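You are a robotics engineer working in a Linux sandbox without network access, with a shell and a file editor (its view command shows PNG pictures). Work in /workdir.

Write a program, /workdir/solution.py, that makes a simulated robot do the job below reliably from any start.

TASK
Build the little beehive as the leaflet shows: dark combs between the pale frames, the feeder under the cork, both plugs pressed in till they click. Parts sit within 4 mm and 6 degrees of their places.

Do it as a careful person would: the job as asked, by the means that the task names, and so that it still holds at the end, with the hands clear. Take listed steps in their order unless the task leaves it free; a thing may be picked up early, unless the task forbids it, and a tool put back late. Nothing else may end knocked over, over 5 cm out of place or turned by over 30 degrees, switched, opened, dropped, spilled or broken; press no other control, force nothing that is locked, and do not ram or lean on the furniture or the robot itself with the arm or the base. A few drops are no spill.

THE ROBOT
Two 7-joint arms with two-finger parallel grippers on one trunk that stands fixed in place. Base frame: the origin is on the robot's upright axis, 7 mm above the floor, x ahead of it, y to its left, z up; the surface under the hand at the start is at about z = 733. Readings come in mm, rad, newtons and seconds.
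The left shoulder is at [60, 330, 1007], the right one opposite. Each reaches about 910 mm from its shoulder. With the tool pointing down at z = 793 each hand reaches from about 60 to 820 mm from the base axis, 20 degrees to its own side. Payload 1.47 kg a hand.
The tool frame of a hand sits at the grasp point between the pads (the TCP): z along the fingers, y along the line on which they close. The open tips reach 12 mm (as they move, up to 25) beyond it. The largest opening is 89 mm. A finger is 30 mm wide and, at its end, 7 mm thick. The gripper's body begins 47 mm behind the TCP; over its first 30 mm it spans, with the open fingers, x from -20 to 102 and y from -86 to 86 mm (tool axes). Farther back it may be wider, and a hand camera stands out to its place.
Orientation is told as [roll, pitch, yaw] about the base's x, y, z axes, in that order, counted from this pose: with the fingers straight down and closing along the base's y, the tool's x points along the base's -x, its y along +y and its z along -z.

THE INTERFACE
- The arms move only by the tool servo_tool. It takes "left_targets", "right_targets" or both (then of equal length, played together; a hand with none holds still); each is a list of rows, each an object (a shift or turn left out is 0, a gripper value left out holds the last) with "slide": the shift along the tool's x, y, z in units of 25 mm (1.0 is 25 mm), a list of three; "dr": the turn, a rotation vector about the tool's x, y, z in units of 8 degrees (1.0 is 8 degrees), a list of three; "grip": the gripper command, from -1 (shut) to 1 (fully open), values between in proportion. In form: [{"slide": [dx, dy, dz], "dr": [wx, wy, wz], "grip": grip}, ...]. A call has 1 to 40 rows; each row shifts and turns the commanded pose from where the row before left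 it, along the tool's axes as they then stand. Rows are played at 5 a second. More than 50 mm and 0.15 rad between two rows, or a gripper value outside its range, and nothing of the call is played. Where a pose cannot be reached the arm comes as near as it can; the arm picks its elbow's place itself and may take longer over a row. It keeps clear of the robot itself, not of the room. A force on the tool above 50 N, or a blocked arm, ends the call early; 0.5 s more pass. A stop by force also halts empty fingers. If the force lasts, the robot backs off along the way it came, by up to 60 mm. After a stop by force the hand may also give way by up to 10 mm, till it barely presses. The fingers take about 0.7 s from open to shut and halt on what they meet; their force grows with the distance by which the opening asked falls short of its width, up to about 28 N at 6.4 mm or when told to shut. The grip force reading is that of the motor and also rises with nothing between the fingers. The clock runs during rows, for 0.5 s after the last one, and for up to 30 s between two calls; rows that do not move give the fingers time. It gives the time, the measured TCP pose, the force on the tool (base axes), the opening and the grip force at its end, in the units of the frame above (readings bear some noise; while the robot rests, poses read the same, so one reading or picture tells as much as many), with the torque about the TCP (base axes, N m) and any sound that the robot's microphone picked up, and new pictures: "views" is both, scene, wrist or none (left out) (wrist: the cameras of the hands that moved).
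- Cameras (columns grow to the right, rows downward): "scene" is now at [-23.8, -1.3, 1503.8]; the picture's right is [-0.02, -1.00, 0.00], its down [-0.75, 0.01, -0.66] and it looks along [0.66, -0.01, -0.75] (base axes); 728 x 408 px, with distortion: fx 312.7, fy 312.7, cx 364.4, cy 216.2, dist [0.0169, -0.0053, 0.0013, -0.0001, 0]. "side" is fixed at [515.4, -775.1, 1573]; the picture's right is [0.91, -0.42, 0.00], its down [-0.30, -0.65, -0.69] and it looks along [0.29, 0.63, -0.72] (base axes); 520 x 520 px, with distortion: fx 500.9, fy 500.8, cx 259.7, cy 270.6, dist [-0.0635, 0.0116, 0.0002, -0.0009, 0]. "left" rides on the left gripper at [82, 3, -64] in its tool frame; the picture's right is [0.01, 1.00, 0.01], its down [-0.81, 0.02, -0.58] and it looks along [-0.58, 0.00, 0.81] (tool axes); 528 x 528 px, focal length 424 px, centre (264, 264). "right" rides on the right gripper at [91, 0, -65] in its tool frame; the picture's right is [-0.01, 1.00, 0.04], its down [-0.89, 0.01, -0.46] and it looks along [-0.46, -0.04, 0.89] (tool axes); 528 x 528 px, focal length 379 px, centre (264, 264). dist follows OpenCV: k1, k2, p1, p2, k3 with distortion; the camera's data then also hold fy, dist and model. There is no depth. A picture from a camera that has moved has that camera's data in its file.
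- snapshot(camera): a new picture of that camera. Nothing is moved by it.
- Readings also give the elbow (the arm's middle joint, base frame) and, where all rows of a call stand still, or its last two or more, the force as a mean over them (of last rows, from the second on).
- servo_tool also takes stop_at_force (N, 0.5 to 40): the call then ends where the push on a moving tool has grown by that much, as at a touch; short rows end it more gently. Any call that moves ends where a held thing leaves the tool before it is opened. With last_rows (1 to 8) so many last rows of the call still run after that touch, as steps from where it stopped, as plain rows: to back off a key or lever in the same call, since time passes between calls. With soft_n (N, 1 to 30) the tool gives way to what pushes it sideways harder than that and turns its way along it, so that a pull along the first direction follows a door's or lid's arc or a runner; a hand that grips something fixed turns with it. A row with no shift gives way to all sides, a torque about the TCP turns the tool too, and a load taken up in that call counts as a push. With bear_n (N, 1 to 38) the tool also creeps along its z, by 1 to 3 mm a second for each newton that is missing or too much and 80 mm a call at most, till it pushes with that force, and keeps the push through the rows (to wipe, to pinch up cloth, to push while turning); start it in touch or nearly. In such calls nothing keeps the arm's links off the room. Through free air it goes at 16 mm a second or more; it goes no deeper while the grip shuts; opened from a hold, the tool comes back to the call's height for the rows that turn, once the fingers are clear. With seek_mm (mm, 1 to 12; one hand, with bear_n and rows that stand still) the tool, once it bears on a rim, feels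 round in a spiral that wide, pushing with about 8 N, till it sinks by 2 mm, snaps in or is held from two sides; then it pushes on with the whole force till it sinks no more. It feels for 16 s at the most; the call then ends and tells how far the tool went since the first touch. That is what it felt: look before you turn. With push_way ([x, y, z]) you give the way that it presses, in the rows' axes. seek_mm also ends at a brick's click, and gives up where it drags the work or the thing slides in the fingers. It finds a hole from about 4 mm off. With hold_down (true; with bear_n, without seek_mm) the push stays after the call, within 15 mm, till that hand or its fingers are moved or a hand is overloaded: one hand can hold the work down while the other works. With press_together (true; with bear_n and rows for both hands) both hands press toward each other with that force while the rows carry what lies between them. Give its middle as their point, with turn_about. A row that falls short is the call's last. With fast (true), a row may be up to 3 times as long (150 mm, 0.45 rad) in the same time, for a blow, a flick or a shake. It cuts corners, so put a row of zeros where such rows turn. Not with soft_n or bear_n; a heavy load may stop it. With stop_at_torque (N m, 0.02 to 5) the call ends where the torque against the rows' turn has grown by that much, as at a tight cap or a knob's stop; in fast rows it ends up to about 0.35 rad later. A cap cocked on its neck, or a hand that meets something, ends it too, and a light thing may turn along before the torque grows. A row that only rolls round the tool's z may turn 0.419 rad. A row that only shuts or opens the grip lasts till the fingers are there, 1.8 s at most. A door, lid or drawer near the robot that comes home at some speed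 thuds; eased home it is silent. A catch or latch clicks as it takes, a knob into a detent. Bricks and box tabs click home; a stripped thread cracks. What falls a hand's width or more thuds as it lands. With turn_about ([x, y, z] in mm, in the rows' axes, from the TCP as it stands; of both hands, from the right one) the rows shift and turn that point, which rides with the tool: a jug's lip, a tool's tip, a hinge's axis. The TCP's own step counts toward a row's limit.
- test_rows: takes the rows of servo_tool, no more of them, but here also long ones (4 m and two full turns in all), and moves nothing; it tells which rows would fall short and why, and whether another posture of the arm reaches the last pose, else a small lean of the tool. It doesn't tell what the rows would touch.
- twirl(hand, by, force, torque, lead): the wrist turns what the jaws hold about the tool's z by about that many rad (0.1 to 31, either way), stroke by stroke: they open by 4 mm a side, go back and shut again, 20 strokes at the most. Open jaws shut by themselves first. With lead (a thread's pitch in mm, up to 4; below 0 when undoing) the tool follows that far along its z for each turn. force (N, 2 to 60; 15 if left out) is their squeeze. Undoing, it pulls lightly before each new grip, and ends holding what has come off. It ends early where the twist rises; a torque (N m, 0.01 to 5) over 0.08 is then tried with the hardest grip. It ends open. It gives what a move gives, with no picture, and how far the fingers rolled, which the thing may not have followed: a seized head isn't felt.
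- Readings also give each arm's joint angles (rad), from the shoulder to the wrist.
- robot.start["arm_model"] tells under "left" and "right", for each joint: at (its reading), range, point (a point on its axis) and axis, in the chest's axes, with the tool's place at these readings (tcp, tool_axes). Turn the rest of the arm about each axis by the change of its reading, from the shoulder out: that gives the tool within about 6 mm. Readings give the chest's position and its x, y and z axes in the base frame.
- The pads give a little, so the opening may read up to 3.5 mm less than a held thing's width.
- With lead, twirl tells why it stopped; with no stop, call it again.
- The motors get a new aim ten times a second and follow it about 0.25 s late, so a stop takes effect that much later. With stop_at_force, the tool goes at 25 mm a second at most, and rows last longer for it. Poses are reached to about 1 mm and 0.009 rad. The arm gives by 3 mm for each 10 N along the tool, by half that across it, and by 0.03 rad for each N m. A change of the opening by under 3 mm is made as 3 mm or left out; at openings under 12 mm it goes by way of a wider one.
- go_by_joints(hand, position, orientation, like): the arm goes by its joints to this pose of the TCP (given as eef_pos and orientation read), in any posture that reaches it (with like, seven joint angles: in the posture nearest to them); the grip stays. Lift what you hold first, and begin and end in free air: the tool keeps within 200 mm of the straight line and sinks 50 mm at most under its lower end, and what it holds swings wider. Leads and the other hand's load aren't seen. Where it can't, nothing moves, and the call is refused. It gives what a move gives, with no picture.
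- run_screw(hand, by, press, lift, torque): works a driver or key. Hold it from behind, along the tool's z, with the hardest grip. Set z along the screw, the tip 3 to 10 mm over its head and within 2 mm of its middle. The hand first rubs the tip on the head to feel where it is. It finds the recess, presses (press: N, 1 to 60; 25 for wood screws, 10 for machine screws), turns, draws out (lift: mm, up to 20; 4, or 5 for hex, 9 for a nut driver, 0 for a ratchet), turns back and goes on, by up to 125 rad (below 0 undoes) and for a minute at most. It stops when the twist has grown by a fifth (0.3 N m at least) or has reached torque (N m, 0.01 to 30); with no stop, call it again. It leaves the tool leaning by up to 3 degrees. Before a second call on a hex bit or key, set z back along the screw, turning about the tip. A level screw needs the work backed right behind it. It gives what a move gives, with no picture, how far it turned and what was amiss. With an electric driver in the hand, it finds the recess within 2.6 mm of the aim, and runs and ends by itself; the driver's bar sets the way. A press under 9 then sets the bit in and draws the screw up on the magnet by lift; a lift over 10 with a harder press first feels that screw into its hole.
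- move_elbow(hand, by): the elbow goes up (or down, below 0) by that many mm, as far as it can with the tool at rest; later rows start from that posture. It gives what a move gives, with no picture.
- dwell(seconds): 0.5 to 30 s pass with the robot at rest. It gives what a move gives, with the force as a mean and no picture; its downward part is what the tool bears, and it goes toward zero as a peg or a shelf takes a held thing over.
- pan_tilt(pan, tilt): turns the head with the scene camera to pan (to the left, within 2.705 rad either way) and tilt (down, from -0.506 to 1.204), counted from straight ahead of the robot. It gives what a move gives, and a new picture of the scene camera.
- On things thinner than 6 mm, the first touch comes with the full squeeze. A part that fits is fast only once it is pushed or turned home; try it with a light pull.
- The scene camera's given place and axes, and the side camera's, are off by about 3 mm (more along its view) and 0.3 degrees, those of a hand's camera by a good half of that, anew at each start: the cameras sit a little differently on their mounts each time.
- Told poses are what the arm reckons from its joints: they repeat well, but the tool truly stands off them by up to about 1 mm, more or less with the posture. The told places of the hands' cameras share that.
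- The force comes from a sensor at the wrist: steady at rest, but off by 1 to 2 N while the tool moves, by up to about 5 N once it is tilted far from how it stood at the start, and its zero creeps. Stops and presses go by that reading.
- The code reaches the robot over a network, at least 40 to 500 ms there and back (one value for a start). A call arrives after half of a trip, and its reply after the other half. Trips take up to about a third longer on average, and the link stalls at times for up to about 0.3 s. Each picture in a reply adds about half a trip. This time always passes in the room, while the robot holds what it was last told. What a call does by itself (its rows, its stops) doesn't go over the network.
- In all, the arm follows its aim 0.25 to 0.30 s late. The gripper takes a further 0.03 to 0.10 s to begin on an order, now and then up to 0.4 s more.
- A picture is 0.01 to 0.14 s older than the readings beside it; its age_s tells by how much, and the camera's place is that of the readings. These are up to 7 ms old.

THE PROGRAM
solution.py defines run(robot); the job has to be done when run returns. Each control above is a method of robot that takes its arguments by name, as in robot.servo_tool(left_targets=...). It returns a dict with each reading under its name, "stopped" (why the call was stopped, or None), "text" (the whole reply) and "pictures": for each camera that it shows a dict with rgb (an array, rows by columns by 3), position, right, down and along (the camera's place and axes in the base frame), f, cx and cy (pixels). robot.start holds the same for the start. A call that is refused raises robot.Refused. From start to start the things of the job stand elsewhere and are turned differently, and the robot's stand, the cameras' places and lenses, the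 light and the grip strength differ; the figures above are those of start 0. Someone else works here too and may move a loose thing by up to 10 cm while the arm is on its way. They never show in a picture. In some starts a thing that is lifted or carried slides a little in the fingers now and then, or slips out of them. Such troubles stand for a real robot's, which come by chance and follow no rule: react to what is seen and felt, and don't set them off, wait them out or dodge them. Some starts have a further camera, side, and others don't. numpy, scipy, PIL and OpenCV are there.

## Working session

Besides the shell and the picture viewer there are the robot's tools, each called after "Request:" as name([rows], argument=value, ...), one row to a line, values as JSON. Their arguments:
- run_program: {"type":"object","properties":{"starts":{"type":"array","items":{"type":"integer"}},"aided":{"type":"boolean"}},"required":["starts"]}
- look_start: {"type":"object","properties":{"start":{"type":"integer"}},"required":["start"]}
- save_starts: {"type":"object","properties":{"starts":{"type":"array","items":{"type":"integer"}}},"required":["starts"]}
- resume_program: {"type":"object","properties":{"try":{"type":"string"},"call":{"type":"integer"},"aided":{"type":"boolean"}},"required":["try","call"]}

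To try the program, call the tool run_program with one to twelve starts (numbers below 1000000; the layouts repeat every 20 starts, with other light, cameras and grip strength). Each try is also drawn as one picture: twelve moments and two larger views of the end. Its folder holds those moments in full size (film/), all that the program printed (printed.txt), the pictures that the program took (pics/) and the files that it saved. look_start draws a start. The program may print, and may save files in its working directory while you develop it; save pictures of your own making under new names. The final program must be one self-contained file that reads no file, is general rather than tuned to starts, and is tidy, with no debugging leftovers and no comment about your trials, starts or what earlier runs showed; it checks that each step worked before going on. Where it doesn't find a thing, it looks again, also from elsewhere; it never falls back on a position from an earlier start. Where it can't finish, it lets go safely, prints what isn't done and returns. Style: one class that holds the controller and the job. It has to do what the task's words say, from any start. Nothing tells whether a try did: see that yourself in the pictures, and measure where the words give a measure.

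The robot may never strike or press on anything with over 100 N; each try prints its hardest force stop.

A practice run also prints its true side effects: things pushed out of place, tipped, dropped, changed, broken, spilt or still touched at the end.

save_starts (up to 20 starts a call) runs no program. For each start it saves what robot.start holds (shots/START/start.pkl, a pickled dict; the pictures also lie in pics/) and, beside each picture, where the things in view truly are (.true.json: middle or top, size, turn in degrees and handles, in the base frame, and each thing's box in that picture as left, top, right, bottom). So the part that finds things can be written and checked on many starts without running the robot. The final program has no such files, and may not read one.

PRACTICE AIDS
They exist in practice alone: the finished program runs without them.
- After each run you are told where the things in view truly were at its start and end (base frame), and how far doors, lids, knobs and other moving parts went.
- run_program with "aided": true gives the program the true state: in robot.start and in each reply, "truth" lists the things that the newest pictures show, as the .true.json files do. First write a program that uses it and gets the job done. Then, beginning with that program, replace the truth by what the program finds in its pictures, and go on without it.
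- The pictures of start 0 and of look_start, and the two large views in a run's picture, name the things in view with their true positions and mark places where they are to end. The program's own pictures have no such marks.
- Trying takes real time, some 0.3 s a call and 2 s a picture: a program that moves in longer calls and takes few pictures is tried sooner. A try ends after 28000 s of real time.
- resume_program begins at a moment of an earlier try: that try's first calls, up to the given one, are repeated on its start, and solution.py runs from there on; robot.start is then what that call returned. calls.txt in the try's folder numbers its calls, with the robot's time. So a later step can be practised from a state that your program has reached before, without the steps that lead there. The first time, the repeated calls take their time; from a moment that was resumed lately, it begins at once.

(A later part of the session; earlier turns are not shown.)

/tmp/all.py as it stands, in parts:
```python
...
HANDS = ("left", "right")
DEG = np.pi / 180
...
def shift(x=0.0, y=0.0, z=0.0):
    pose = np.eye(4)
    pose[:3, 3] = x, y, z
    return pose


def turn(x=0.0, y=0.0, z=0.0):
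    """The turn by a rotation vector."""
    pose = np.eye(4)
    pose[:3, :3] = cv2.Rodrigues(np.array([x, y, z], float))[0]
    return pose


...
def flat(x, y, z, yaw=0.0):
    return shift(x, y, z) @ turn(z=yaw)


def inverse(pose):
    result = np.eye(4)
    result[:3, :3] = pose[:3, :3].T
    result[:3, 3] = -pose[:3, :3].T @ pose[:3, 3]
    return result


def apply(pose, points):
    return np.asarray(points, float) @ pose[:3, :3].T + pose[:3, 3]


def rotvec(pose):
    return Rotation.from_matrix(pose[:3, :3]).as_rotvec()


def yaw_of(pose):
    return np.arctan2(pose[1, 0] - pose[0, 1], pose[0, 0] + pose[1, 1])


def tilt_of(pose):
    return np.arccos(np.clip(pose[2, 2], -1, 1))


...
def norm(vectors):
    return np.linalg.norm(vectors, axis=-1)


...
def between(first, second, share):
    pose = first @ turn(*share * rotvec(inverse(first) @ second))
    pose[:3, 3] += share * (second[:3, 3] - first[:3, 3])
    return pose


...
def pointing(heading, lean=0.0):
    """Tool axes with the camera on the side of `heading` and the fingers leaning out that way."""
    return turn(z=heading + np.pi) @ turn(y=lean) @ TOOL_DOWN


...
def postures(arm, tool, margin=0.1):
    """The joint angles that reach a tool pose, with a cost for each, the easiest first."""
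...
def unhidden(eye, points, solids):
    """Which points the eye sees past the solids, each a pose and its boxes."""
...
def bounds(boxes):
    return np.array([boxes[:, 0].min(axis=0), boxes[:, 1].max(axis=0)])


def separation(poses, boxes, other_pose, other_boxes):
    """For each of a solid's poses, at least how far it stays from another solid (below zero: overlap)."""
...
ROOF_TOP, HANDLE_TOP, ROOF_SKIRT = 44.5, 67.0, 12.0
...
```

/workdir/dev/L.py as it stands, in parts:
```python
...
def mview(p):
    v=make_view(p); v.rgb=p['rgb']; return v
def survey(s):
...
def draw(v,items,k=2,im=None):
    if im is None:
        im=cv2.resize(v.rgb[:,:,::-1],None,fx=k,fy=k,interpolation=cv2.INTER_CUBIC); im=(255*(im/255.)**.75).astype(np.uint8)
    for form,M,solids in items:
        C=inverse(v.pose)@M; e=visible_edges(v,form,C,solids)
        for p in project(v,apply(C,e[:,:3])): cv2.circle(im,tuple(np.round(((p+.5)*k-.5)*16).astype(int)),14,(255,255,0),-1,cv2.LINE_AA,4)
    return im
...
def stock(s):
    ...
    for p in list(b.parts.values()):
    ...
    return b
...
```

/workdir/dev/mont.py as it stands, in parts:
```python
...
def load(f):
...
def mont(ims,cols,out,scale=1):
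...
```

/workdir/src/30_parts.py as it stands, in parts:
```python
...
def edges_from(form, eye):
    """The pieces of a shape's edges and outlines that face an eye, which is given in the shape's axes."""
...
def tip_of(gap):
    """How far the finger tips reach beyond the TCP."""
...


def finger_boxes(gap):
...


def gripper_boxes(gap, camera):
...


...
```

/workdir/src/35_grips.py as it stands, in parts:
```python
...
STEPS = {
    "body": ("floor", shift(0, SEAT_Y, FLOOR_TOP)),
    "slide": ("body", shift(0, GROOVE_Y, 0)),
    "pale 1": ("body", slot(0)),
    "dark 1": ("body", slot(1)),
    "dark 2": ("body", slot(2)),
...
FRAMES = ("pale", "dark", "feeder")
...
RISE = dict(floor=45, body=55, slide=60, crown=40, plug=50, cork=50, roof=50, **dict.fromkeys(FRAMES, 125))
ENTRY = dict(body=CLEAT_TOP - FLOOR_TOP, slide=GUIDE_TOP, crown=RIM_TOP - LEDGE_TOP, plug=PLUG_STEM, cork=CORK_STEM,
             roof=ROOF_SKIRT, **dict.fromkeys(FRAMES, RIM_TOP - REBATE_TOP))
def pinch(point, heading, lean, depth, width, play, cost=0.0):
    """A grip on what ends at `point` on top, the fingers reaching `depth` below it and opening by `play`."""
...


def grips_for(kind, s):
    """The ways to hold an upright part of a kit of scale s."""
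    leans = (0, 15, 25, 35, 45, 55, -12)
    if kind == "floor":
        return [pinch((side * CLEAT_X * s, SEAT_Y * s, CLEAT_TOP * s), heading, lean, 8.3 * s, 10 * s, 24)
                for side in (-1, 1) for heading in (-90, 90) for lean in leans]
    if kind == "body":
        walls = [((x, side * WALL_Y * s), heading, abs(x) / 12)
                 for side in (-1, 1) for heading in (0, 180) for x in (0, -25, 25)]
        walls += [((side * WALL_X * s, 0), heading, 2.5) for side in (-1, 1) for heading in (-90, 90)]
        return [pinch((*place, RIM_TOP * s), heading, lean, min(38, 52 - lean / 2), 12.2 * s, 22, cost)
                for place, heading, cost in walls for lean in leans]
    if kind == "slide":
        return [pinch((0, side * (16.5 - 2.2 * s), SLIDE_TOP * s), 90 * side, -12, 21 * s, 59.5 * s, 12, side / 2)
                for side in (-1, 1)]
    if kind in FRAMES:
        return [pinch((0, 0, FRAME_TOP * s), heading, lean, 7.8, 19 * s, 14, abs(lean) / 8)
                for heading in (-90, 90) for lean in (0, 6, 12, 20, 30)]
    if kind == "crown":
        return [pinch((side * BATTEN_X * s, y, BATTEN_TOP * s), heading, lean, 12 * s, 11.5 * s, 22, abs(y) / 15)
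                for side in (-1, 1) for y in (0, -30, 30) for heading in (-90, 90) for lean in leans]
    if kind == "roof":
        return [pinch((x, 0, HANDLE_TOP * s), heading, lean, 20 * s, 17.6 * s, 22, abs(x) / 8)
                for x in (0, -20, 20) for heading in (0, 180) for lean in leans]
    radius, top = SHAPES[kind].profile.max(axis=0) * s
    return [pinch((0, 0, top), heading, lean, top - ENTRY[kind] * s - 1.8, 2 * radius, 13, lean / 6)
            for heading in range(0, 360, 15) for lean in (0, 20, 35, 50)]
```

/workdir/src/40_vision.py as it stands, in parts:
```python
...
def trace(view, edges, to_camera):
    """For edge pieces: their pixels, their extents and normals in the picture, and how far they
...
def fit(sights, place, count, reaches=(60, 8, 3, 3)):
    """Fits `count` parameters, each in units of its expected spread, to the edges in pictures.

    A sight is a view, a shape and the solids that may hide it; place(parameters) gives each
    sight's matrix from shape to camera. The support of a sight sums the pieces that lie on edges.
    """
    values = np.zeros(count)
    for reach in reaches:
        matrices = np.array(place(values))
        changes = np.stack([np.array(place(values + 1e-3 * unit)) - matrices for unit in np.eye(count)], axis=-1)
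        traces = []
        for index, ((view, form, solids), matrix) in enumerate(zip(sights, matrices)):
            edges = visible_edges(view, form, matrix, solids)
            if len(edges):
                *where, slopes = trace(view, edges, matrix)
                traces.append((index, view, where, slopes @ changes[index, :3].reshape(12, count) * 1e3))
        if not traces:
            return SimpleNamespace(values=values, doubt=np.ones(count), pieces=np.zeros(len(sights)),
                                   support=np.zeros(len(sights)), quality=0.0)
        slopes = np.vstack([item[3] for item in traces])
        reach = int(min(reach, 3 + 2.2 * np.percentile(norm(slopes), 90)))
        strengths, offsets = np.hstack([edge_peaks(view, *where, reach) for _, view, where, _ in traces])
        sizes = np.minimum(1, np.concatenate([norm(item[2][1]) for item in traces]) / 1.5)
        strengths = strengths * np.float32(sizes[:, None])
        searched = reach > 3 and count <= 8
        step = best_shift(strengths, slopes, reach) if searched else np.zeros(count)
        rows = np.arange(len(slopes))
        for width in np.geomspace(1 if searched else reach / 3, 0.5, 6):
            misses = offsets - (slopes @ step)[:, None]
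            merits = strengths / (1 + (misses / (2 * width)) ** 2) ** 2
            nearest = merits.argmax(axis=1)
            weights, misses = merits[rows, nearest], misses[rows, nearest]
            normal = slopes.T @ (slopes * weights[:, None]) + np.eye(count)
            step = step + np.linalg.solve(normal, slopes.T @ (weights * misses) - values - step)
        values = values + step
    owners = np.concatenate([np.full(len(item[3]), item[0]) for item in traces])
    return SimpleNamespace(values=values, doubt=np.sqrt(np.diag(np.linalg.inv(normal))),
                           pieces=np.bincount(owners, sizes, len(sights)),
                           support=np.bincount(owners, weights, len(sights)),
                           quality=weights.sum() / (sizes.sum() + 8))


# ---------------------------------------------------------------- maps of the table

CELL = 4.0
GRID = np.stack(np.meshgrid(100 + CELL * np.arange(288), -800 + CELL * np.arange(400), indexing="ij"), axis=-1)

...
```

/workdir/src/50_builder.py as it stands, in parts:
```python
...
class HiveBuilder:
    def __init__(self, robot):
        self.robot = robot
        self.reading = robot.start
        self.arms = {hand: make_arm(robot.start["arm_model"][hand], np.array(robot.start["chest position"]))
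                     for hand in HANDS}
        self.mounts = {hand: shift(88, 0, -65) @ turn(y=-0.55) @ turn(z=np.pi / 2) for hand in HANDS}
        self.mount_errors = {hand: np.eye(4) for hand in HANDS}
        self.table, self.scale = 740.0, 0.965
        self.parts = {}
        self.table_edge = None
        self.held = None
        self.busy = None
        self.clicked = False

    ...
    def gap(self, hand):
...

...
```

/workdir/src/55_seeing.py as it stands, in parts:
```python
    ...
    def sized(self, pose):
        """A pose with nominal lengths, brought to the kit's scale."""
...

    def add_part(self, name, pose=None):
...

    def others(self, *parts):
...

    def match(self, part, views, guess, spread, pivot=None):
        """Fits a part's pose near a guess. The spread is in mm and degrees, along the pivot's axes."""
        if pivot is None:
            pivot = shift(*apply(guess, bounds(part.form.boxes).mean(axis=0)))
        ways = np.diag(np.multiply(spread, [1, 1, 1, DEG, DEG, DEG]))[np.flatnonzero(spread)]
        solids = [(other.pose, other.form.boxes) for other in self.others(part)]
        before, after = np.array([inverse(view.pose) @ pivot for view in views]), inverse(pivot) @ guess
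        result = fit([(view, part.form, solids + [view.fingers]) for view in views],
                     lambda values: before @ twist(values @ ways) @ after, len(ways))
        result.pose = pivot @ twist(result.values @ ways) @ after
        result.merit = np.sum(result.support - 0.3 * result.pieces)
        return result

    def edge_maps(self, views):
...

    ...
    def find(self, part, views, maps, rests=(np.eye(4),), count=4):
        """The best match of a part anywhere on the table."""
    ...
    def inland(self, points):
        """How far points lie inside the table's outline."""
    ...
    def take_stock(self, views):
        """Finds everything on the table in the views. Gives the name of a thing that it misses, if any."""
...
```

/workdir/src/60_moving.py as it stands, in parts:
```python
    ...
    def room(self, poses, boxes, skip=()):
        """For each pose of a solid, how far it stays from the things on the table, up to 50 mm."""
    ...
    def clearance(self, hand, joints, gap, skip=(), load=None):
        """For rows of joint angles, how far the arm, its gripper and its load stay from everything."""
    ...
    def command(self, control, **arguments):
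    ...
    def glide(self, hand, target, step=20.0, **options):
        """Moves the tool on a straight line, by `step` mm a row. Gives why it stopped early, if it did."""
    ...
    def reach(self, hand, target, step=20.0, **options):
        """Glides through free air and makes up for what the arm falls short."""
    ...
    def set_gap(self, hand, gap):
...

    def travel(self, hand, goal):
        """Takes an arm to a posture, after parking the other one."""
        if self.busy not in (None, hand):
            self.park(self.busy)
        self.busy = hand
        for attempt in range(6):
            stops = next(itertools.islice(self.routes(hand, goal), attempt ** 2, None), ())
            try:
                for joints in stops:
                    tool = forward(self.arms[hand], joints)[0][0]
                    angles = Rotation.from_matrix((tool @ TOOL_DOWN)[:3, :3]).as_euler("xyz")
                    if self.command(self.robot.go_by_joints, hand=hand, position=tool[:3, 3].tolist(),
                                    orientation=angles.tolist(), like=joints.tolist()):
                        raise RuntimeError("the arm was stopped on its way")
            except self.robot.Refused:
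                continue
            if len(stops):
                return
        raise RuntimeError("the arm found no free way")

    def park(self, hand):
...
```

View /workdir/v/a.png

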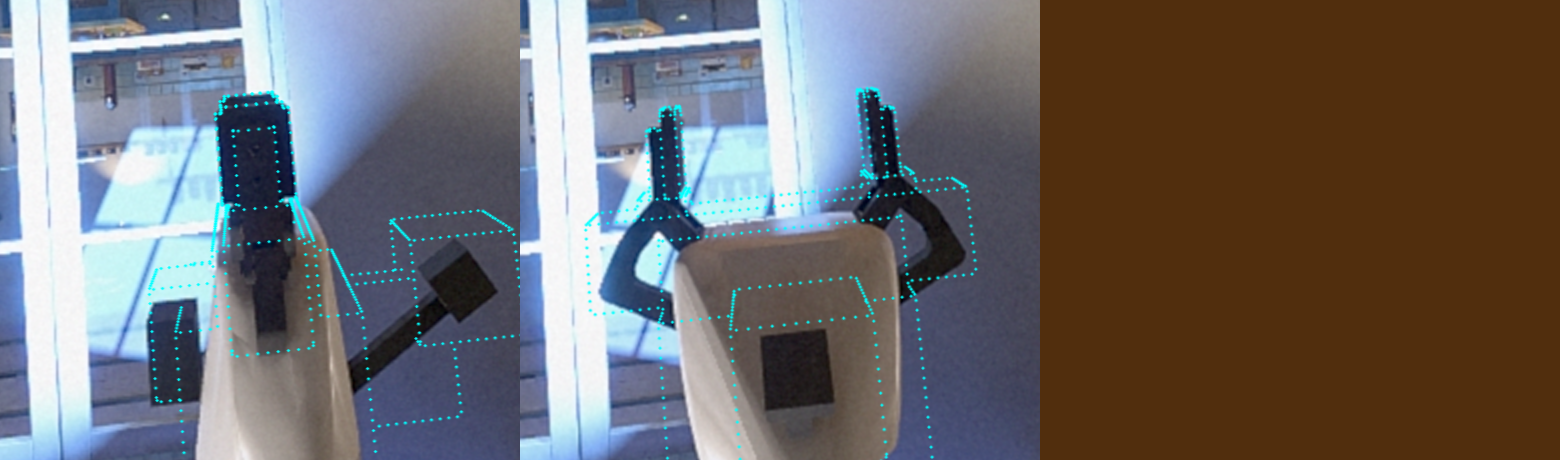

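```bash
cd /workdir && python3 - <<'E'
s=open('/workdir/src/35_grips.py').read()
s=s.replace('''        return [pinch((x, 0, HANDLE_TOP * s), heading, lean, 20 * s, 17.6 * s, 22, abs(x) / 8)
                for x in (0, -20, 20) for heading in (0, 180) for lean in leans]
''','''        return ([pinch((x, 0, HANDLE_TOP * s), heading, lean, 20 * s, 17.6 * s, 22, abs(x) / 8)
                 for x in (0, -20, 20) for heading in (0, 180) for lean in leans]
                + [pinch((0, 0, HANDLE_TOP * s), heading, lean, 19 * s, 86 * s, 89 - 86 * s, 3)
                   for heading in (-90, 90) for lean in leans if 86 * s < 86.5])
''')
open('/workdir/src/35_grips.py','w').write(s)
s=open('/workdir/src/40_vision.py').read()
s=s.replace('''            return SimpleNamespace(values=values, doubt=np.ones(count), pieces=np.zeros(len(sights)),
                                   support=np.zeros(len(sights)), quality=0.0)
''','''            return SimpleNamespace(values=values, pieces=0.0, quality=0.0, weakest=0.0)
''')
a=s.index("    owners = np.concatenate"); b=s.index("\n\n# ---------------------------------------------------------------- maps")
s=s[:a]+'''    ideal = slopes.T @ (slopes * sizes[:, None]) + np.eye(count)
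    return SimpleNamespace(values=values, pieces=sizes.sum(), quality=weights.sum() / (sizes.sum() + 8),
                           weakest=np.linalg.eigvals(np.linalg.solve(ideal, normal)).real.min())
'''+s[b:]
s=s.replace("""sight's matrix from shape to camera. The support of a sight sums the pieces that lie on edges.
""","""sight's matrix from shape to camera. The result's quality is the share of the pieces that lie on
    edges; weakest is that share for the direction of change that the edges bear out least.
""")
open('/workdir/src/40_vision.py','w').write(s)
s=open('/workdir/src/55_seeing.py').read()
s=s.replace("np.sum(result.support - 0.3 * result.pieces)","(result.quality - 0.3) * result.pieces")
s+='''    def survey(self, hands=HANDS):
        views = []
        for hand in hands:
            side = 1 if hand == "left" else -1
            for x, y, z, heading, lean in SURVEY:
                tool = shift(x, side * y, z) @ pointing(side * heading * DEG, lean * DEG)
                self.travel(hand, postures(self.arms[hand], tool)[0][0])
                views.append(self.picture(hand))
        return views

    def look(self, hand, points, span, count=2):
        """Takes pictures of some points from `count` directions, from about `span` away."""
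        if self.gap(hand) < 80:
            self.set_gap(hand, 89)
        solids = [(other.pose, other.form.boxes) for other in self.others()]
        options, views = [], []
        for heading, lean, far in itertools.product(range(0, 360, 30), (0, 20, 45, 62), (1, 1.25, 1.6)):
            tool = pointing(heading * DEG, lean * DEG)
            tool[:3, 3] = points.mean(axis=0) - apply(tool @ self.mounts[hand], [0, -0.06 * span * far, span * far])
            joints, costs = postures(self.arms[hand], tool)
            if len(joints) and self.clearance(hand, joints[0], 89)[0] > 35:
                camera = tool @ self.mounts[hand]
                cost = costs[0] + 3 * far - 4 * unhidden(camera[:3, 3], points, solids).mean()
                options.append(SimpleNamespace(joints=joints[0], along=camera[:3, 2], cost=cost))
        while options and len(views) < count:
            options.sort(key=lambda option: option.cost + 0.3 * norm(option.joints - self.joints(hand))
                         + sum(8 * max(option.along @ view.pose[:3, 2] - 0.65, 0) for view in views))
            self.travel(hand, options.pop(0).joints)
            views.append(self.picture(hand))
        if not views:
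            raise RuntimeError("no camera could be brought to look")
        return views

    def look_at(self, part, hand=None, count=2):
        points = apply(part.pose, edges_from(part.form, apply(inverse(part.pose), part.pose[:3, 3] + [0, 0, 600]))[:, :3])
        points = points[points[:, 2] > points[:, 2].max() - 30]
        if hand is None:
            hand = min(HANDS, key=lambda hand: norm(points.mean(axis=0) - self.arms[hand].shoulder)
                       - 120 * (hand == self.busy))
        return self.look(hand, points, 150 + 0.5 * norm(np.ptp(points, axis=0)), count)

    def shift_part(self, part, pose):
        """Notes a new pose of a part. What is built moves as one."""
        change = pose @ inverse(part.pose)
        for other in [self.parts[name] for name in self.built] if part.name in self.built else [part]:
            other.pose = change @ other.pose

    def track(self, part, views, spread):
        """Corrects a part's pose if the views show it about there."""
        result = self.match(part, views, part.pose, spread)
        if is_sure(result):
            self.shift_part(part, result.pose)
        return is_sure(result)

    def locate(self, part, hand=None):
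        """Measures where a part lies, and searches for it if it has gone from where it was."""
        spread = (4, 4, 1.5, 0, 0, 2) if part.form.symmetry else (4, 4, 3, 10, 10, 0)
        if self.track(part, self.look_at(part, hand), spread):
            return
        hand = self.busy
        for wide in (lambda: self.look(hand, np.array([[*part.pose[:2, 3], self.table]]), 420, 4), self.survey):
            views = wide()
            result = self.find(part, views, self.edge_maps(views))
            if result and is_sure(result):
                self.shift_part(part, result.pose)
                if self.track(part, self.look_at(part), spread):
                    return
        raise RuntimeError(f"the {part.name} was not found")

'''
open('/workdir/src/55_seeing.py','w').write(s)
s=open('/workdir/src/40_vision.py').read()
s=s.replace('''

# ---------------------------------------------------------------- maps of the table
''','''

def is_sure(result):
    return result.quality > 0.36 and result.weakest > 0.2


# ---------------------------------------------------------------- maps of the table

# Poses of the left hand that show its half of the table: x, y, z, heading and lean.
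SURVEY = ((520, 300, 1040, -110, -5), (600, 60, 1040, -60, 0), (450, 150, 1200, 0, 30), (660, 110, 1210, 0, 32),
          (680, 400, 1210, 0, 32), (700, 300, 1040, 0, 60), (620, 420, 1040, 80, 0), (430, 480, 1200, 10, 30))''')
open('/workdir/src/40_vision.py','w').write(s)
s=open('/workdir/src/50_builder.py').read()
s=s.replace("        self.held = None\n",'        self.built = ["floor"]\n        self.held = None\n')
open('/workdir/src/50_builder.py','w').write(s)
E
cat > src/65_planning.py <<'E'
    # ------------------------------------------------------------ choosing grips and places

    def seat(self, part):
        base, place = STEPS[part.name]
        return self.parts[base].pose @ self.sized(place)

    def grips(self, part):
        return [(hand, grip) for grip in grips_for(part.kind, self.scale) for hand in HANDS
                if separation(grip.tool, gripper_boxes(grip.opening, self.mounts[hand][:3, 3]),
                              np.eye(4), part.form.boxes)[0] > 0]

    def picks(self, part, pose, grips):
        """The ways to take a part from a pose, the best first."""
        stances = [(hand, grip, self.stance(hand, pose @ grip.tool, grip.opening, RISE[part.kind], [part], 1.0))
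                   for hand, grip in grips]
        return sorted((SimpleNamespace(hand=hand, grip=grip, joints=stance.joints, cost=stance.cost + grip.cost)
                       for hand, grip, stance in stances if stance), key=lambda pick: pick.cost)

    def put(self, part, hand, grip, goal):
        """The best way to set a part on a goal, in any of the turns in which it looks the same; or None."""
        stances = []
        for yaw in np.linspace(0, 2 * np.pi, part.form.symmetry or 12, endpoint=False):
            stance = self.stance(hand, goal @ turn(z=yaw) @ grip.tool, grip.width, RISE[part.kind], [part], -2.5)
            if stance:
                stances.append(SimpleNamespace(yaw=yaw, **vars(stance)))
        return min(stances, key=lambda stance: stance.cost, default=None)

    def free_places(self, part, poses, margin):
        """Those of some poses in which a part lies on the table, clear of all else."""
        box = bounds(part.form.boxes)
        corners = np.array([(*corner, 1) for corner in itertools.product(*box.T)])
        poses = poses[self.inland(corners @ poses.transpose(0, 2, 1)).min(axis=1) > 25]
        return poses[self.room(poses, box[None], [part]) > margin]

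    def plan(self, part):
        """How to take a part, and where to set it down for a new grip if it can't go straight to its seat."""
        grips, seat = self.grips(part), self.seat(part)
        picks = self.picks(part, part.pose, grips)
        if not picks:
            raise RuntimeError(f"no hand can take the {part.name}")
        direct = [(pick.cost + pick.grip.cost + put.cost, pick) for pick in picks[:30]
                  if (put := self.put(part, pick.hand, pick.grip, seat))]
        cost, best = min(direct, key=lambda item: item[0], default=(np.inf, None))
        choice = best, None
        if cost > picks[0].cost + 5:
            finals = sorted(((put.cost, hand, grip) for hand, grip in grips
                             if grip.cost < 2 and (put := self.put(part, hand, grip, seat))),
                            key=lambda item: item[0] + 2 * item[2].cost)[:6]
            spots = np.array([flat(x, y, self.table, yaw * DEG) for x in range(340, 640, 30)
                              for y in range(-540, 541, 45) for yaw in range(0, 360, 30)])
            spots = self.free_places(part, spots, 35)
            spots = spots[np.argsort(norm(spots[:, :2, 3] - part.pose[:2, 3]) + norm(spots[:, :2, 3] - seat[:2, 3]))]
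            for pick, spot in itertools.product(picks[:3], spots[:100]):
                put = pick.cost + 4 < cost and self.put(part, pick.hand, pick.grip, spot)
                for final_cost, *final in finals if put and pick.cost + put.cost + 4 < cost else ():
                    for again in self.picks(part, spot, [final]):
                        total = pick.cost + put.cost + again.cost + again.grip.cost + final_cost + 4
                        if total < cost:
                            cost, choice = total, (pick, spot)
        if choice[0] is None:
            raise RuntimeError(f"no way was found to bring the {part.name} to the hive")
        return choice

    def way_to_site(self):
        """Poses through which the floor can slide to where both hands work at ease; none if it lies there."""
        floor = self.parts["floor"]
        box = bounds(floor.form.boxes)[None]

        def unease(poses):
            middles = (poses @ self.sized(STEPS["body"][1]))[:, :2, 3]
            stretch = np.max([norm(middles - arm.shoulder[:2]) for arm in self.arms.values()], axis=0)
            crowding = 50 - self.room(poses, box + [[0, 0, 0], [0, 0, 150]], [floor])
            return (np.maximum(stretch - 530, 0) + np.maximum(430 - middles[:, 0], 0) + crowding ** 2 / 15
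                    + 0.1 * norm(poses[:, :2, 3] - floor.pose[:2, 3]))

        here = unease(floor.pose[None])[0]
        sites = np.array([flat(x, y, self.table, yaw_of(floor.pose))
                          for x in range(360, 660, 15) for y in range(-150, 151, 15)])
        sites = self.free_places(floor, sites, 10)
        least = min(10, self.room(floor.pose[None], box, [floor])[0] - 0.5)
        for cost, site in sorted(zip(unease(sites), sites), key=lambda item: item[0]):
            if cost > here - 45:
                break
            middle = between(floor.pose, site, 0.5)
            for far, angle in [(0, 0), *itertools.product((30, 60), np.arange(8) * np.pi / 4)]:
                stops = [floor.pose, shift(far * np.cos(angle), far * np.sin(angle)) @ middle, site]
                path = [between(a, b, share) for a, b in zip(stops, stops[1:]) for share in np.linspace(0, 1, 12)]
                if self.room(np.array(path), box, [floor]).min() > least:
                    return stops[1:]
        return []

E
cat > src/70_handling.py <<'E'
    # ------------------------------------------------------------ taking and setting down

    def take(self, part, pick):
        """Closes the fingers on a part, checking on the way that it still lies where it did."""
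        hand, grip = pick.hand, pick.grip
        self.travel(hand, pick.joints, grip.opening)
        self.reach(hand, shift(z=40) @ part.pose @ grip.tool)
        for height in (0, 0):
            if not self.track(part, [self.picture(hand)], (1.5, 1.5, 0.4, 0, 0, 0.5 * bool(part.form.symmetry))):
                raise RuntimeError(f"the {part.name} is no longer where it was")
            self.reach(hand, shift(z=height) @ part.pose @ grip.tool, 4, stop_at_force=6)
        self.set_gap(hand, 0)
        if not -4.5 < self.gap(hand) - grip.width < 3:
            raise RuntimeError(f"the fingers missed the {part.name}")
        self.held = SimpleNamespace(part=part, hand=hand, grip=grip, width=self.gap(hand),
                                    pose=inverse(self.tool(hand)) @ part.pose)

    def watch(self, base=None):
        """Measures how the held part sits in the fingers, and where the part lies that is to take it."""
        held = self.held
        tool, views = self.tool(held.hand), [self.picture(held.hand)]
        pivot = tool @ shift(z=tip_of(held.width) - 8)
        for spread in ((2, 0.7, 2, 1.2, 2.5, 0.7), (6, 1, 6, 2, 10, 1.5)):
            result = self.match(held.part, views, tool @ held.pose, spread, pivot)
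            if is_sure(result):
                held.pose = inverse(tool) @ result.pose
                break
        held.part.pose = tool @ held.pose
        if base:
            self.track(base, views, (1.2, 1.2, 0.3, 0, 0, 0.4))
        return is_sure(result)

    def over(self, goal, height):
        """The tool pose that holds the part at a height over a goal."""
        return shift(z=height) @ goal @ inverse(self.held.pose)

    def carry(self, goal):
        """Lifts the held part and brings it over a goal."""
        held = self.held
        self.reach(held.hand, shift(z=12) @ self.tool(held.hand), 4)
        self.glide(held.hand, shift(z=RISE[held.part.kind] - 12) @ self.tool(held.hand), 12)
        self.watch()
        put = self.put(held.part, held.hand, SimpleNamespace(tool=inverse(held.pose), width=held.width), goal)
        if put is None:
            raise RuntimeError(f"the {held.part.name} sits badly in the fingers")
        held.pose = held.pose @ turn(z=-put.yaw)
        self.travel(held.hand, put.joints)

    def touch_down(self, goal, force=5.0):
        """Lowers the held part on a goal till it bears. Gives the height that is left."""
        hand = self.held.hand
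        self.glide(hand, self.over(goal, -2.5), 1.5, stop_at_force=force)
        return self.tool(hand)[2, 3] - self.over(goal, 0)[2, 3]

    def release(self):
        """Opens the fingers as far as there is room, and draws them up."""
        held, self.held = self.held, None
        tool = self.tool(held.hand)
        held.part.pose = tool @ held.pose
        gaps = np.arange(held.width + 3.5, held.grip.opening + 0.1)
        free = [gap for gap in gaps if self.room(tool[None], finger_boxes(gap), [held.part])[0] > 1]
        self.set_gap(held.hand, max(free, default=held.width + 3.5 + 6 * (held.part.kind not in FRAMES)))
        self.glide(held.hand, shift(z=15) @ tool, 3)
        self.glide(held.hand, shift(z=min(RISE[held.part.kind], 60)) @ tool)

    def set_down(self, spot):
        self.watch()
        self.reach(self.held.hand, self.over(spot, 8), 10)
        self.touch_down(spot)
        self.release()

    def insert(self):
        """Lowers the held part into its seat, feeling round for it if it lands on a rim."""
        part, hand = self.held.part, self.held.hand
        base, entry = self.parts[STEPS[part.name][0]], ENTRY[part.kind] * self.scale
        self.watch(base)
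        self.reach(hand, self.over(self.seat(part), RISE[part.kind]), 10)
        self.reach(hand, self.over(self.seat(part), entry + 8), 5, stop_at_force=6)
        for x, y in [(0, 0), (0, 0), (0, 0.9), (0, -0.9), (0.9, 0), (-0.9, 0), (0.9, 0.9), (-0.9, 0.9), (-0.9, -0.9), (0.9, -0.9)]:
            self.watch(base)
            goal = self.seat(part) @ shift(x, y)
            self.reach(hand, self.over(goal, entry + 3), 3)
            if self.touch_down(goal) < 3:
                return
            self.glide(hand, self.over(goal, entry + 6), 4)
        raise RuntimeError(f"the {part.name} did not go into its seat")

    def press_in(self):
        """Sets the held plug into its hole and presses till it clicks."""
        part, hand = self.held.part, self.held.hand
        entry = ENTRY[part.kind] * self.scale
        for height in (entry + 14, entry + 2):
            self.watch(self.parts["crown"])
            self.reach(hand, self.over(self.seat(part), height), 6)
        self.clicked = False
        self.touch_down(self.seat(part), 4)
        self.command(self.robot.servo_tool, **{hand + "_targets": [{}] * 5}, bear_n=36, seek_mm=3)

E
cat > src/80_job.py <<'E'
    # ------------------------------------------------------------ the job

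    def bring_floor(self):
        """Slides the floor by a cleat to where both hands reach it."""
        floor = self.parts["floor"]
        self.locate(floor)
        stops = self.way_to_site()
        if not stops:
            return True
        ways = [(pick.cost + put.cost + norm(pick.joints - put.joints), pick)
                for pick in self.picks(floor, floor.pose, self.grips(floor))
                if (put := self.put(floor, pick.hand, pick.grip, stops[-1]))]
        if not ways:
            raise RuntimeError("no hand can slide the floor")
        self.take(floor, min(ways, key=lambda item: item[0])[1])
        for stop in stops:
            self.glide(self.held.hand, self.over(stop, 0.5), 8)
        self.release()
        return False

    def is_seated(self, part):
        views = self.look_at(part)
        self.track(self.parts[STEPS[part.name][0]], views, (2, 2, 0.5, 0, 0, 0.7))
        result = self.match(part, views, self.seat(part), (1.5, 1.5, 4, 2, 2, 0.7 * bool(part.form.symmetry)))
        corners = list(itertools.product(*bounds(part.form.boxes).T))
        errors = np.abs(apply(result.pose, corners) - apply(self.seat(part), corners)).max(axis=0)
        if is_sure(result):
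            part.pose = result.pose
        return is_sure(result) and np.all(errors < [4, 4, 2.5])

    def add(self, part):
        """One go at bringing a part to its seat. Tells whether it sits there now."""
        self.locate(part)
        pick, spot = self.plan(part)
        self.take(part, pick)
        self.carry(self.seat(part) if spot is None else spot)
        if spot is not None:
            self.set_down(spot)
            return False
        if part.form.symmetry:
            self.insert()
        else:
            self.press_in()
        self.release()
        return self.is_seated(part)

    def back_off(self):
        """After a setback: lets go of what is held, and lifts the hand clear."""
        hand = self.busy
        if self.held:
            self.glide(hand, shift(z=-250) @ self.tool(hand), 4, stop_at_force=4)
            self.release()
        elif hand and self.clearance(hand, self.joints(hand), self.gap(hand))[0] < 25:
            self.set_gap(hand, min(self.gap(hand) + 8, 89))
            self.glide(hand, shift(z=45) @ self.tool(hand), 8)

    def persist(self, step, tries):
        for _ in range(tries):
            try:
                if step():
                    return True
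            except (RuntimeError, self.robot.Refused) as setback:
                print("Setback:", setback)
                self.back_off()
        return False

    def build(self):
        if self.persist(lambda: self.take_stock(self.survey()) is None, 2):
            self.persist(self.bring_floor, 4)
            for name in STEPS:
                if not self.persist(functools.partial(self.add, self.parts[name]), 4):
                    break
                self.built.append(name)
        if self.busy:
            self.park(self.busy)
        missing = [name for name in STEPS if name not in self.built]
        print("Not in place: " + ", ".join(missing) if missing else "The hive is built.")


def run(robot):
    HiveBuilder(robot).build()
E
python3 - <<'E'
s=open('/workdir/src/60_moving.py').read()
s=s.replace('''    def travel(self, hand, goal):
        """Takes an arm to a posture, after parking the other one."""
        if self.busy not in (None, hand):
            self.park(self.busy)
        self.busy = hand
''','''    def travel(self, hand, goal, gap=None):
        """Takes an arm to a posture, after parking the other one."""
        if self.busy not in (None, hand):
            self.park(self.busy)
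        self.busy = hand
        if gap is not None:
            self.set_gap(hand, gap)
''')
open('/workdir/src/60_moving.py','w').write(s)
s=open('/workdir/src/50_builder.py').read()
s=s.replace("self.busy = None",'self.busy = "right"')
open('/workdir/src/50_builder.py','w').write(s)
E
cat > dev/trace.py <<'E'


# ================= DEV TRACE
import pickle, time, traceback
np.set_printoptions(precision=1, suppress=True, linewidth=220)
KIND={'hive floor':'floor','yellow hive body':'body','pale wax frame':'pale','dark comb frame':'dark','green feeder':'feeder','crown board':'crown','blue entrance slide':'slide','zinc hive roof':'roof','cork bung':'cork','red cell plug':'plug'}
def six(M): return np.r_[M[:3,3], rotvec(M)/DEG]
class Spy:
    def __init__(s, robot, owner): s.r=robot; s.o=owner; s.start=robot.start; s.Refused=robot.Refused
    def __getattr__(s, name):
        f=getattr(s.r,name); o=s.o
        def g(**kw):
            o.calls+=1
            try: r=f(**kw)
            except s.Refused as e: o.log('REFUSED',name,e); raise
            if name=='snapshot': o.truth=r.get('truth'); return r
            h=kw.get('hand') or ('left' if 'left_targets' in kw else 'right')
            extra={k:v for k,v in r.items() if k not in s.start}
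            rows=kw.get(h+'_targets',[]); d=np.sum([x.get('slide',[0,0,0]) for x in rows],0)*25 if rows else ''
            dq=np.abs(np.array(r[h+'_joint angles'])-kw['like']).max() if 'like' in kw else 0
            o.log('   .',name[:5],h[0],d,{k:v for k,v in kw.items() if isinstance(v,(int,float))} or '','at',np.array(r[h+'_eef_pos']),'F',np.array(r[h+'_ft_force']),'T',r[h+'_torque'],'gap',r[h+'_finger_gap'],f'DQ {dq:.2f}' if dq>.15 else '',r['stopped'] or '',extra or '')
            return r
        return g
class Traced(HiveBuilder):
    def __init__(s, robot):
        s.calls=0; s.f=open('log.txt','w'); s.vs=[]; s.ms=[]; s.truth=None; s.states=[]
        super().__init__(Spy(robot,s))
    def log(s,*a): print(s.calls,*a,file=s.f,flush=True)
    def picture(s,hand):
        v=super().picture(hand); v.id=len(s.vs); v.truth=s.truth
        s.vs.append(dict(hand=hand,stated=v.stated,pose=v.pose,f=v.f,centre=v.centre,fingers=v.fingers,truth=s.truth,call=s.calls)); return v
    def match(s,part,views,guess,spread,pivot=None):
        r=super().match(part,views,guess,spread,pivot)
        mid=bounds(part.form.boxes).mean(0); c=apply(r.pose,mid); ts=[t for t in views[-1].truth or [] if KIND.get(t['name'])==part.kind]; e=''
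        if ts: t=min(ts,key=lambda t:norm(c-t['centre'])); e=f"err {c-t['centre']} tilt {tilt_of(r.pose)/DEG:.1f}/{t['tilt']}"
        P=shift(*apply(guess,mid)) if pivot is None else pivot
        s.log(f'  m{len(s.ms)}',part.name,'held' if pivot is not None else '',f'v{views[0].id}+{len(views)-1} q {r.quality:.2f} w {r.weakest:.2f} n {r.pieces:.0f} d',six(inverse(P)@r.pose@inverse(guess)@P),e,'' if is_sure(r) else 'UNSURE')
        s.ms.append(dict(name=part.name,views=[v.id for v in views],guess=guess,spread=spread,pivot=pivot,pose=r.pose,q=r.quality,w=r.weakest,n=r.pieces,poses={p.name:p.pose for p in s.others()}))
        return r
    def state(s): return {**{k:getattr(s,k) for k in ('table','scale','mounts','mount_errors','table_edge','busy')},'built':list(s.built),'poses':{p.name:p.pose for p in s.others()},'call':s.calls,'reading':{k:v for k,v in s.reading.items() if k!='pictures'},'arms':s.arms}
    def add(s,part): s.states.append(s.state()); return super().add(part)
    def is_seated(s,part,*a):
        r=super().is_seated(part,*a); s.log('SEAT',part.name,r,six(inverse(s.seat(part))@part.pose)); return r
    def take(s,part,pick):
        s.log('TAKE',part.name,pick.hand,f'cost {pick.cost:.1f} lean {180-tilt_of(part.pose@pick.grip.tool)/DEG:.0f} width {pick.grip.width:.1f}','t',s.reading['time']); return super().take(part,pick)
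    def touch_down(s,*a,**k):
        r=super().touch_down(*a,**k); s.log(f' DOWN {s.held.part.name} left {r:.1f}'); return r
    def back_off(s):
        s.log('SETBACK',traceback.format_exc().strip().split('\n')[-1]); return super().back_off()
    def dump(s): pickle.dump(dict(vs=s.vs,ms=s.ms,states=s.states+[s.state()]),open('trace.pkl','wb'))
def run(robot):
    b=Traced(robot); t0=time.time()
    try: b.build()
    except Exception: print(traceback.format_exc()[-600:]); b.log(traceback.format_exc())
    b.dump(); print(f"t {b.reading['time']:.0f} real {time.time()-t0:.0f} calls {b.calls} pics {len(b.vs)}")
E
cat >> dev/L.py <<'E'
def rundir(tag): return sorted(glob.glob(f'/workdir/runs/*start{tag}') if str(tag).isdigit() else glob.glob(f'/workdir/runs/{tag}'))[-1]
class Run:
    def __init__(s,tag):
        s.d=rundir(tag); s.__dict__.update(pickle.load(open(s.d+'/trace.pkl','rb')))
        s.files=sorted(glob.glob(s.d+'/pics/*.png'),key=lambda f:int(f.split('/')[-1].split('_')[0])); s.files=[f for f in s.files if '/000_' not in f][-len(s.vs):]
    def view(s,i):
        d=s.vs[i]; P=d['stated']; v=mview(dict(rgb=cv2.imread(s.files[i])[:,:,::-1],position=P[:3,3],right=P[:3,0],down=P[:3,1],along=P[:3,2],f=d['f'],cx=264,cy=264)); v.__dict__.update(d); v.id=i
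        v.pose=v.stated@s.states[-1]['mount_errors'][v.hand] if i<16 else d['pose']; return v
    def builder(s,k=-1,poses=None):
        st=s.states[k]; b=HiveBuilder.__new__(HiveBuilder); b.__dict__.update(st); b.parts={}; b.held=None
        for n,p in (poses or st['poses']).items(): b.add_part(n,p)
        return b
    def redo(s,k,spread=None,guess=None):
        m=s.ms[k]; b=s.builder(poses=m['poses']); p=b.parts.get(m['name']) or b.add_part(m['name'])
        return b.match(p,[s.view(i) for i in m['views']],m['guess'] if guess is None else guess,spread or m['spread'],m['pivot'])
    def show(s,k,zoom=1,pose=None):
        m=s.ms[k]; b=s.builder(poses=m['poses']); p=b.parts.get(m['name']) or b.add_part(m['name']); ims=[]
        for i in m['views'][:4]:
            v=s.view(i); im=draw(v,[(p.form,m['pose'] if pose is None else pose,[(o.pose,o.form.boxes) for o in b.others(p)]+[v.fingers])],zoom); cv2.putText(im,f"m{k} v{i} {m['name']} {m['q']:.2f}",(4,16),0,.55,(255,255,255),2); ims.append(im)
        return ims
def six(M): return np.r_[M[:3,3], rotvec(M)/DEG]
E
cat > dev/show.py <<'E'
# show.py cols zoom run m12 v3 ... [run m..]
from L import *
ims=[]; z=float(sys.argv[2])
for a in sys.argv[3:]:
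    if a[0]=='m': ims+=R.show(int(a[1:]),z)
    elif a[0]=='v': ims.append(draw(R.view(int(a[1:])),[],z))
    else: R=Run(a)
mont(ims,int(sys.argv[1]),'/workdir/v/a.png')
E
cd dev; cat > t.py <<'E'
from L import *
ims=[]
for s in map(int,sys.argv[1:]):
    B=stock(s); t0=time.time(); o=[s]; f=B.parts['floor']; w=B.way_to_site()
    o.append(f.pose[:2,3].round())
    if w: f.pose=w[-1]
    o.append(f.pose[:2,3].round())
    for n in STEPS:
        p=B.parts[n]
        try:
            pick,spot=B.plan(p); put=B.put(p,pick.hand,pick.grip,B.seat(p) if spot is None else spot)
            if p.kind not in FRAMES or spot is not None or pick.cost+put.cost>3.5: o.append(f"{n}:{pick.hand[0]}{180-tilt_of(pick.grip.tool)/DEG:.0f}/{pick.cost:.1f}+{put.cost:.1f}"+('' if spot is None else f'PARK{spot[:2,3]}'))
        except RuntimeError as e: o.append(f'[{e}]')
        p.pose=B.seat(p)
    print(*o,round(time.time()-t0))
E
(python3 t.py $(seq 0 9) >/tmp/o1 2>&1 & python3 t.py $(seq 10 19) >/tmp/o2 2>&1; wait; cat /tmp/o1 /tmp/o2)
```

```text
0 [671. -22.] [450. -15.] body:r45/1.5+0.9 [no way was found to bring the slide to the hive] [no way was found to bring the pale 1 to the hive] [no way was found to bring the dark 1 to the hive] [no way was found to bring the dark 2 to the hive] crown:r45/2.1+0.4PARK[ 490. -360.] plug:l0/0.2+1.2 [no way was found to bring the cork to the hive] roof:l55/3.5+1.0 49
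1 [523. -25.] [450.   0.] body:r15/0.5+0.2PARK[ 400. -450.] [no way was found to bring the slide to the hive] [no way was found to bring the pale 1 to the hive] [no way was found to bring the dark 1 to the hive] dark 2:r20/4.1+1.3 [no way was found to bring the dark 3 to the hive] [no way was found to bring the pale 2 to the hive] [no way was found to bring the feeder to the hive] crown:l25/1.2+0.4PARK[580. 495.] plug:l0/2.4+1.0 cork:l0/0.7+1.6 [no way was found to bring the roof to the hive] 34
2 [552.  77.] [450.   0.] body:r35/1.0+0.5 [no way was found to bring the slide to the hive] [no way was found to bring the pale 1 to the hive] [no way was found to bring the dark 1 to the hive] [no way was found to bring the dark 2 to the hive] [no way was found to bring the dark 3 to the hive] [no way was found to bring the pale 2 to the hive] [no way was found to bring the feeder to the hive] crown:l15/0.8+0.4PARK[460. 495.] plug:l0/0.2+1.2 cork:l35/7.1+0.8 roof:l0/0.1+0.8 55
3 [547. -37.] [465. -30.] body:r25/0.4+0.5PARK[ 370. -315.] [no way was found to bring the slide to the hive] [no way was found to bring the pale 1 to the hive] [no way was found to bring the dark 1 to the hive] dark 2:r12/2.5+2.3 [no way was found to bring the dark 3 to the hive] pale 2:r30/4.3+0.6 feeder:r20/3.0+1.3 crown:r35/1.7+0.5 plug:l0/1.2+1.1 cork:l0/0.4+0.8 roof:l55/1.9+0.7 33
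4 [548.  87.] [420.  45.] body:r35/3.3+0.5 [no way was found to bring the slide to the hive] [no way was found to bring the pale 1 to the hive] [no way was found to bring the dark 1 to the hive] [no way was found to bring the dark 2 to the hive] [no way was found to bring the dark 3 to the hive] [no way was found to bring the pale 2 to the hive] [no way was found to bring the feeder to the hive] crown:l15/0.6+0.4PARK[430. 540.] plug:l0/0.2+1.1 cork:l0/0.3+1.3 roof:l25/0.4+0.3 36
5 [593. -29.] [465.  15.] body:r35/1.8+0.8 slide:l12/0.7+1.6 pale 1:r30/5.1+1.1 dark 1:r30/5.1+0.7 [no way was found to bring the dark 2 to the hive] [no way was found to bring the dark 3 to the hive] [no way was found to bring the pale 2 to the hive] [no way was found to bring the feeder to the hive] crown:l55/3.1+1.2 plug:l0/0.8+1.1 cork:l0/0.3+1.6 roof:l55/2.0+0.5 25
6 [493. 142.] [420.  60.] body:r55/4.2+1.3 [no way was found to bring the slide to the hive] [no way was found to bring the pale 1 to the hive] [no way was found to bring the dark 1 to the hive] [no way was found to bring the dark 2 to the hive] [no way was found to bring the dark 3 to the hive] [no way was found to bring the pale 2 to the hive] [no way was found to bring the feeder to the hive] crown:l0/0.5+0.5 plug:l0/1.1+1.2 cork:l0/0.3+0.6 roof:l25/0.4+0.4 37
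7 [474.  62.] [450.  15.] body:r35/3.3+0.1PARK[ 490. -405.] [no way was found to bring the slide to the hive] pale 1:r20/3.5+1.1 [no way was found to bring the dark 1 to the hive] [no way was found to bring the dark 2 to the hive] [no way was found to bring the dark 3 to the hive] [no way was found to bring the pale 2 to the hive] [no way was found to bring the feeder to the hive] crown:l15/0.6+0.4PARK[460. 540.] plug:l0/0.2+1.0 cork:l0/0.3+1.0 roof:l0/0.1+0.6 36
8 [629. -81.] [510. -15.] body:r35/3.4+0.1PARK[ 490. -540.] [no way was found to bring the slide to the hive] [no way was found to bring the pale 1 to the hive] [no way was found to bring the dark 1 to the hive] [no way was found to bring the dark 2 to the hive] [no way was found to bring the dark 3 to the hive] pale 2:r30/5.0+0.9 feeder:r30/4.3+0.7 crown:r35/3.1+0.3PARK[ 490. -495.] plug:l0/1.2+1.2 cork:l0/0.4+1.5 roof:l25/3.4+1.1 33
9 [596.  51.] [435.   0.] body:r35/3.3+0.4PARK[ 460. -270.] [no way was found to bring the slide to the hive] [no way was found to bring the pale 1 to the hive] dark 1:r30/4.9+0.8 [no way was found to bring the dark 2 to the hive] dark 3:r30/4.3+1.5 [no way was found to bring the pale 2 to the hive] [no way was found to bring the feeder to the hive] crown:l55/2.7+0.9 plug:l0/0.9+0.9 cork:l0/0.3+1.7 roof:l55/1.7+2.2 32
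10 [528.  31.] [480.  15.] body:r15/0.2+0.2PARK[ 400. -270.] [no way was found to bring the slide to the hive] [no way was found to bring the pale 1 to the hive] [no way was found to bring the dark 1 to the hive] [no way was found to bring the dark 2 to the hive] [no way was found to bring the dark 3 to the hive] [no way was found to bring the pale 2 to the hive] [no way was found to bring the feeder to the hive] crown:l12/2.5+0.3PARK[460. 450.] plug:l0/0.8+0.9 cork:l50/10.3+1.2 roof:l35/0.9+0.9 79
11 [587. -41.] [480. -15.] body:r15/0.2+0.2PARK[ 340. -450.] [no way was found to bring the slide to the hive] pale 1:r20/3.5+0.8 [no way was found to bring the dark 1 to the hive] [no way was found to bring the dark 2 to the hive] [no way was found to bring the dark 3 to the hive] [no way was found to bring the pale 2 to the hive] [no way was found to bring the feeder to the hive] crown:r35/1.1+0.7 plug:l0/0.2+0.8 cork:l0/0.3+1.3 roof:l25/4.6+2.3 48
12 [562.  52.] [435.  15.] body:r25/3.1+0.8 [no way was found to bring the slide to the hive] pale 1:r30/4.8+0.7 [no way was found to bring the dark 1 to the hive] [no way was found to bring the dark 2 to the hive] [no way was found to bring the dark 3 to the hive] [no way was found to bring the pale 2 to the hive] [no way was found to bring the feeder to the hive] crown:l25/1.1+0.4PARK[580. 540.] plug:l0/0.7+1.1 cork:l0/0.7+0.9 roof:l45/1.2+0.8 33
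13 [480. -39.] [450. -15.] body:r35/0.9+0.6 [no way was found to bring the slide to the hive] dark 1:r20/3.7+0.6 [no way was found to bring the dark 2 to the hive] [no way was found to bring the dark 3 to the hive] [no way was found to bring the pale 2 to the hive] [no way was found to bring the feeder to the hive] crown:l55/2.4+1.3 plug:l0/0.4+1.5 cork:l20/3.9+0.8 roof:l55/1.6+1.4 52
14 [571.  42.] [450.  30.] body:r35/1.7+1.2 [no way was found to bring the slide to the hive] [no way was found to bring the pale 1 to the hive] [no way was found to bring the dark 1 to the hive] [no way was found to bring the dark 2 to the hive] [no way was found to bring the dark 3 to the hive] [no way was found to bring the pale 2 to the hive] [no way was found to bring the feeder to the hive] crown:l25/2.2+1.1 plug:l0/0.2+1.1 cork:l0/0.3+0.7 roof:l25/1.0+1.2 46
15 [544. -49.] [480. -15.] body:r35/0.8+1.0 [no way was found to bring the slide to the hive] [no way was found to bring the dark 1 to the hive] [no way was found to bring the dark 2 to the hive] [no way was found to bring the dark 3 to the hive] [no way was found to bring the pale 2 to the hive] [no way was found to bring the feeder to the hive] crown:r25/1.2+2.2 plug:l0/0.8+0.9 cork:l0/1.3+0.8 roof:l55/5.3+0.3PARK[550. 360.] 38
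16 [ 634. -108.] [480. -60.] body:r35/0.7+0.9 [no hand can take the slide] pale 1:r12/2.3+1.2 dark 1:r12/2.3+2.0 [no way was found to bring the pale 2 to the hive] [no way was found to bring the feeder to the hive] crown:r35/1.6+0.5PARK[ 430. -540.] plug:l0/0.3+1.7 cork:l0/1.5+1.4 [no way was found to bring the roof to the hive] 25
17 [580.  69.] [480.   0.] body:r45/3.9+0.1PARK[ 490. -405.] [no way was found to bring the slide to the hive] [no way was found to bring the pale 1 to the hive] [no way was found to bring the dark 1 to the hive] [no way was found to bring the dark 2 to the hive] [no way was found to bring the dark 3 to the hive] crown:l35/1.9+0.5PARK[550. 495.] plug:l0/1.6+1.0 cork:l0/0.5+1.7 roof:l35/4.0+0.1PARK[550. 450.] 28
18 [597.  88.] [480. -15.] body:r45/3.7+0.4 [no way was found to bring the slide to the hive] [no way was found to bring the pale 1 to the hive] dark 1:r12/2.4+2.1 dark 2:r30/4.3+2.9 [no way was found to bring the dark 3 to the hive] [no way was found to bring the pale 2 to the hive] [no way was found to bring the feeder to the hive] crown:l15/0.6+0.4PARK[460. 540.] plug:l0/1.1+0.8 cork:l0/0.3+0.7 roof:l45/1.3+0.5 30
19 [419.  25.] [419.  25.] body:r45/3.8+0.5 [no way was found to bring the slide to the hive] [no way was found to bring the pale 1 to the hive] [no way was found to bring the dark 1 to the hive] [no way was found to bring the dark 2 to the hive] [no way was found to bring the dark 3 to the hive] [no way was found to bring the pale 2 to the hive] [no way was found to bring the feeder to the hive] [no way was found to bring the crown to the hive] plug:l0/0.3+1.5 cork:l0/0.3+1.3 roof:l0/3.1+0.6 32
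```

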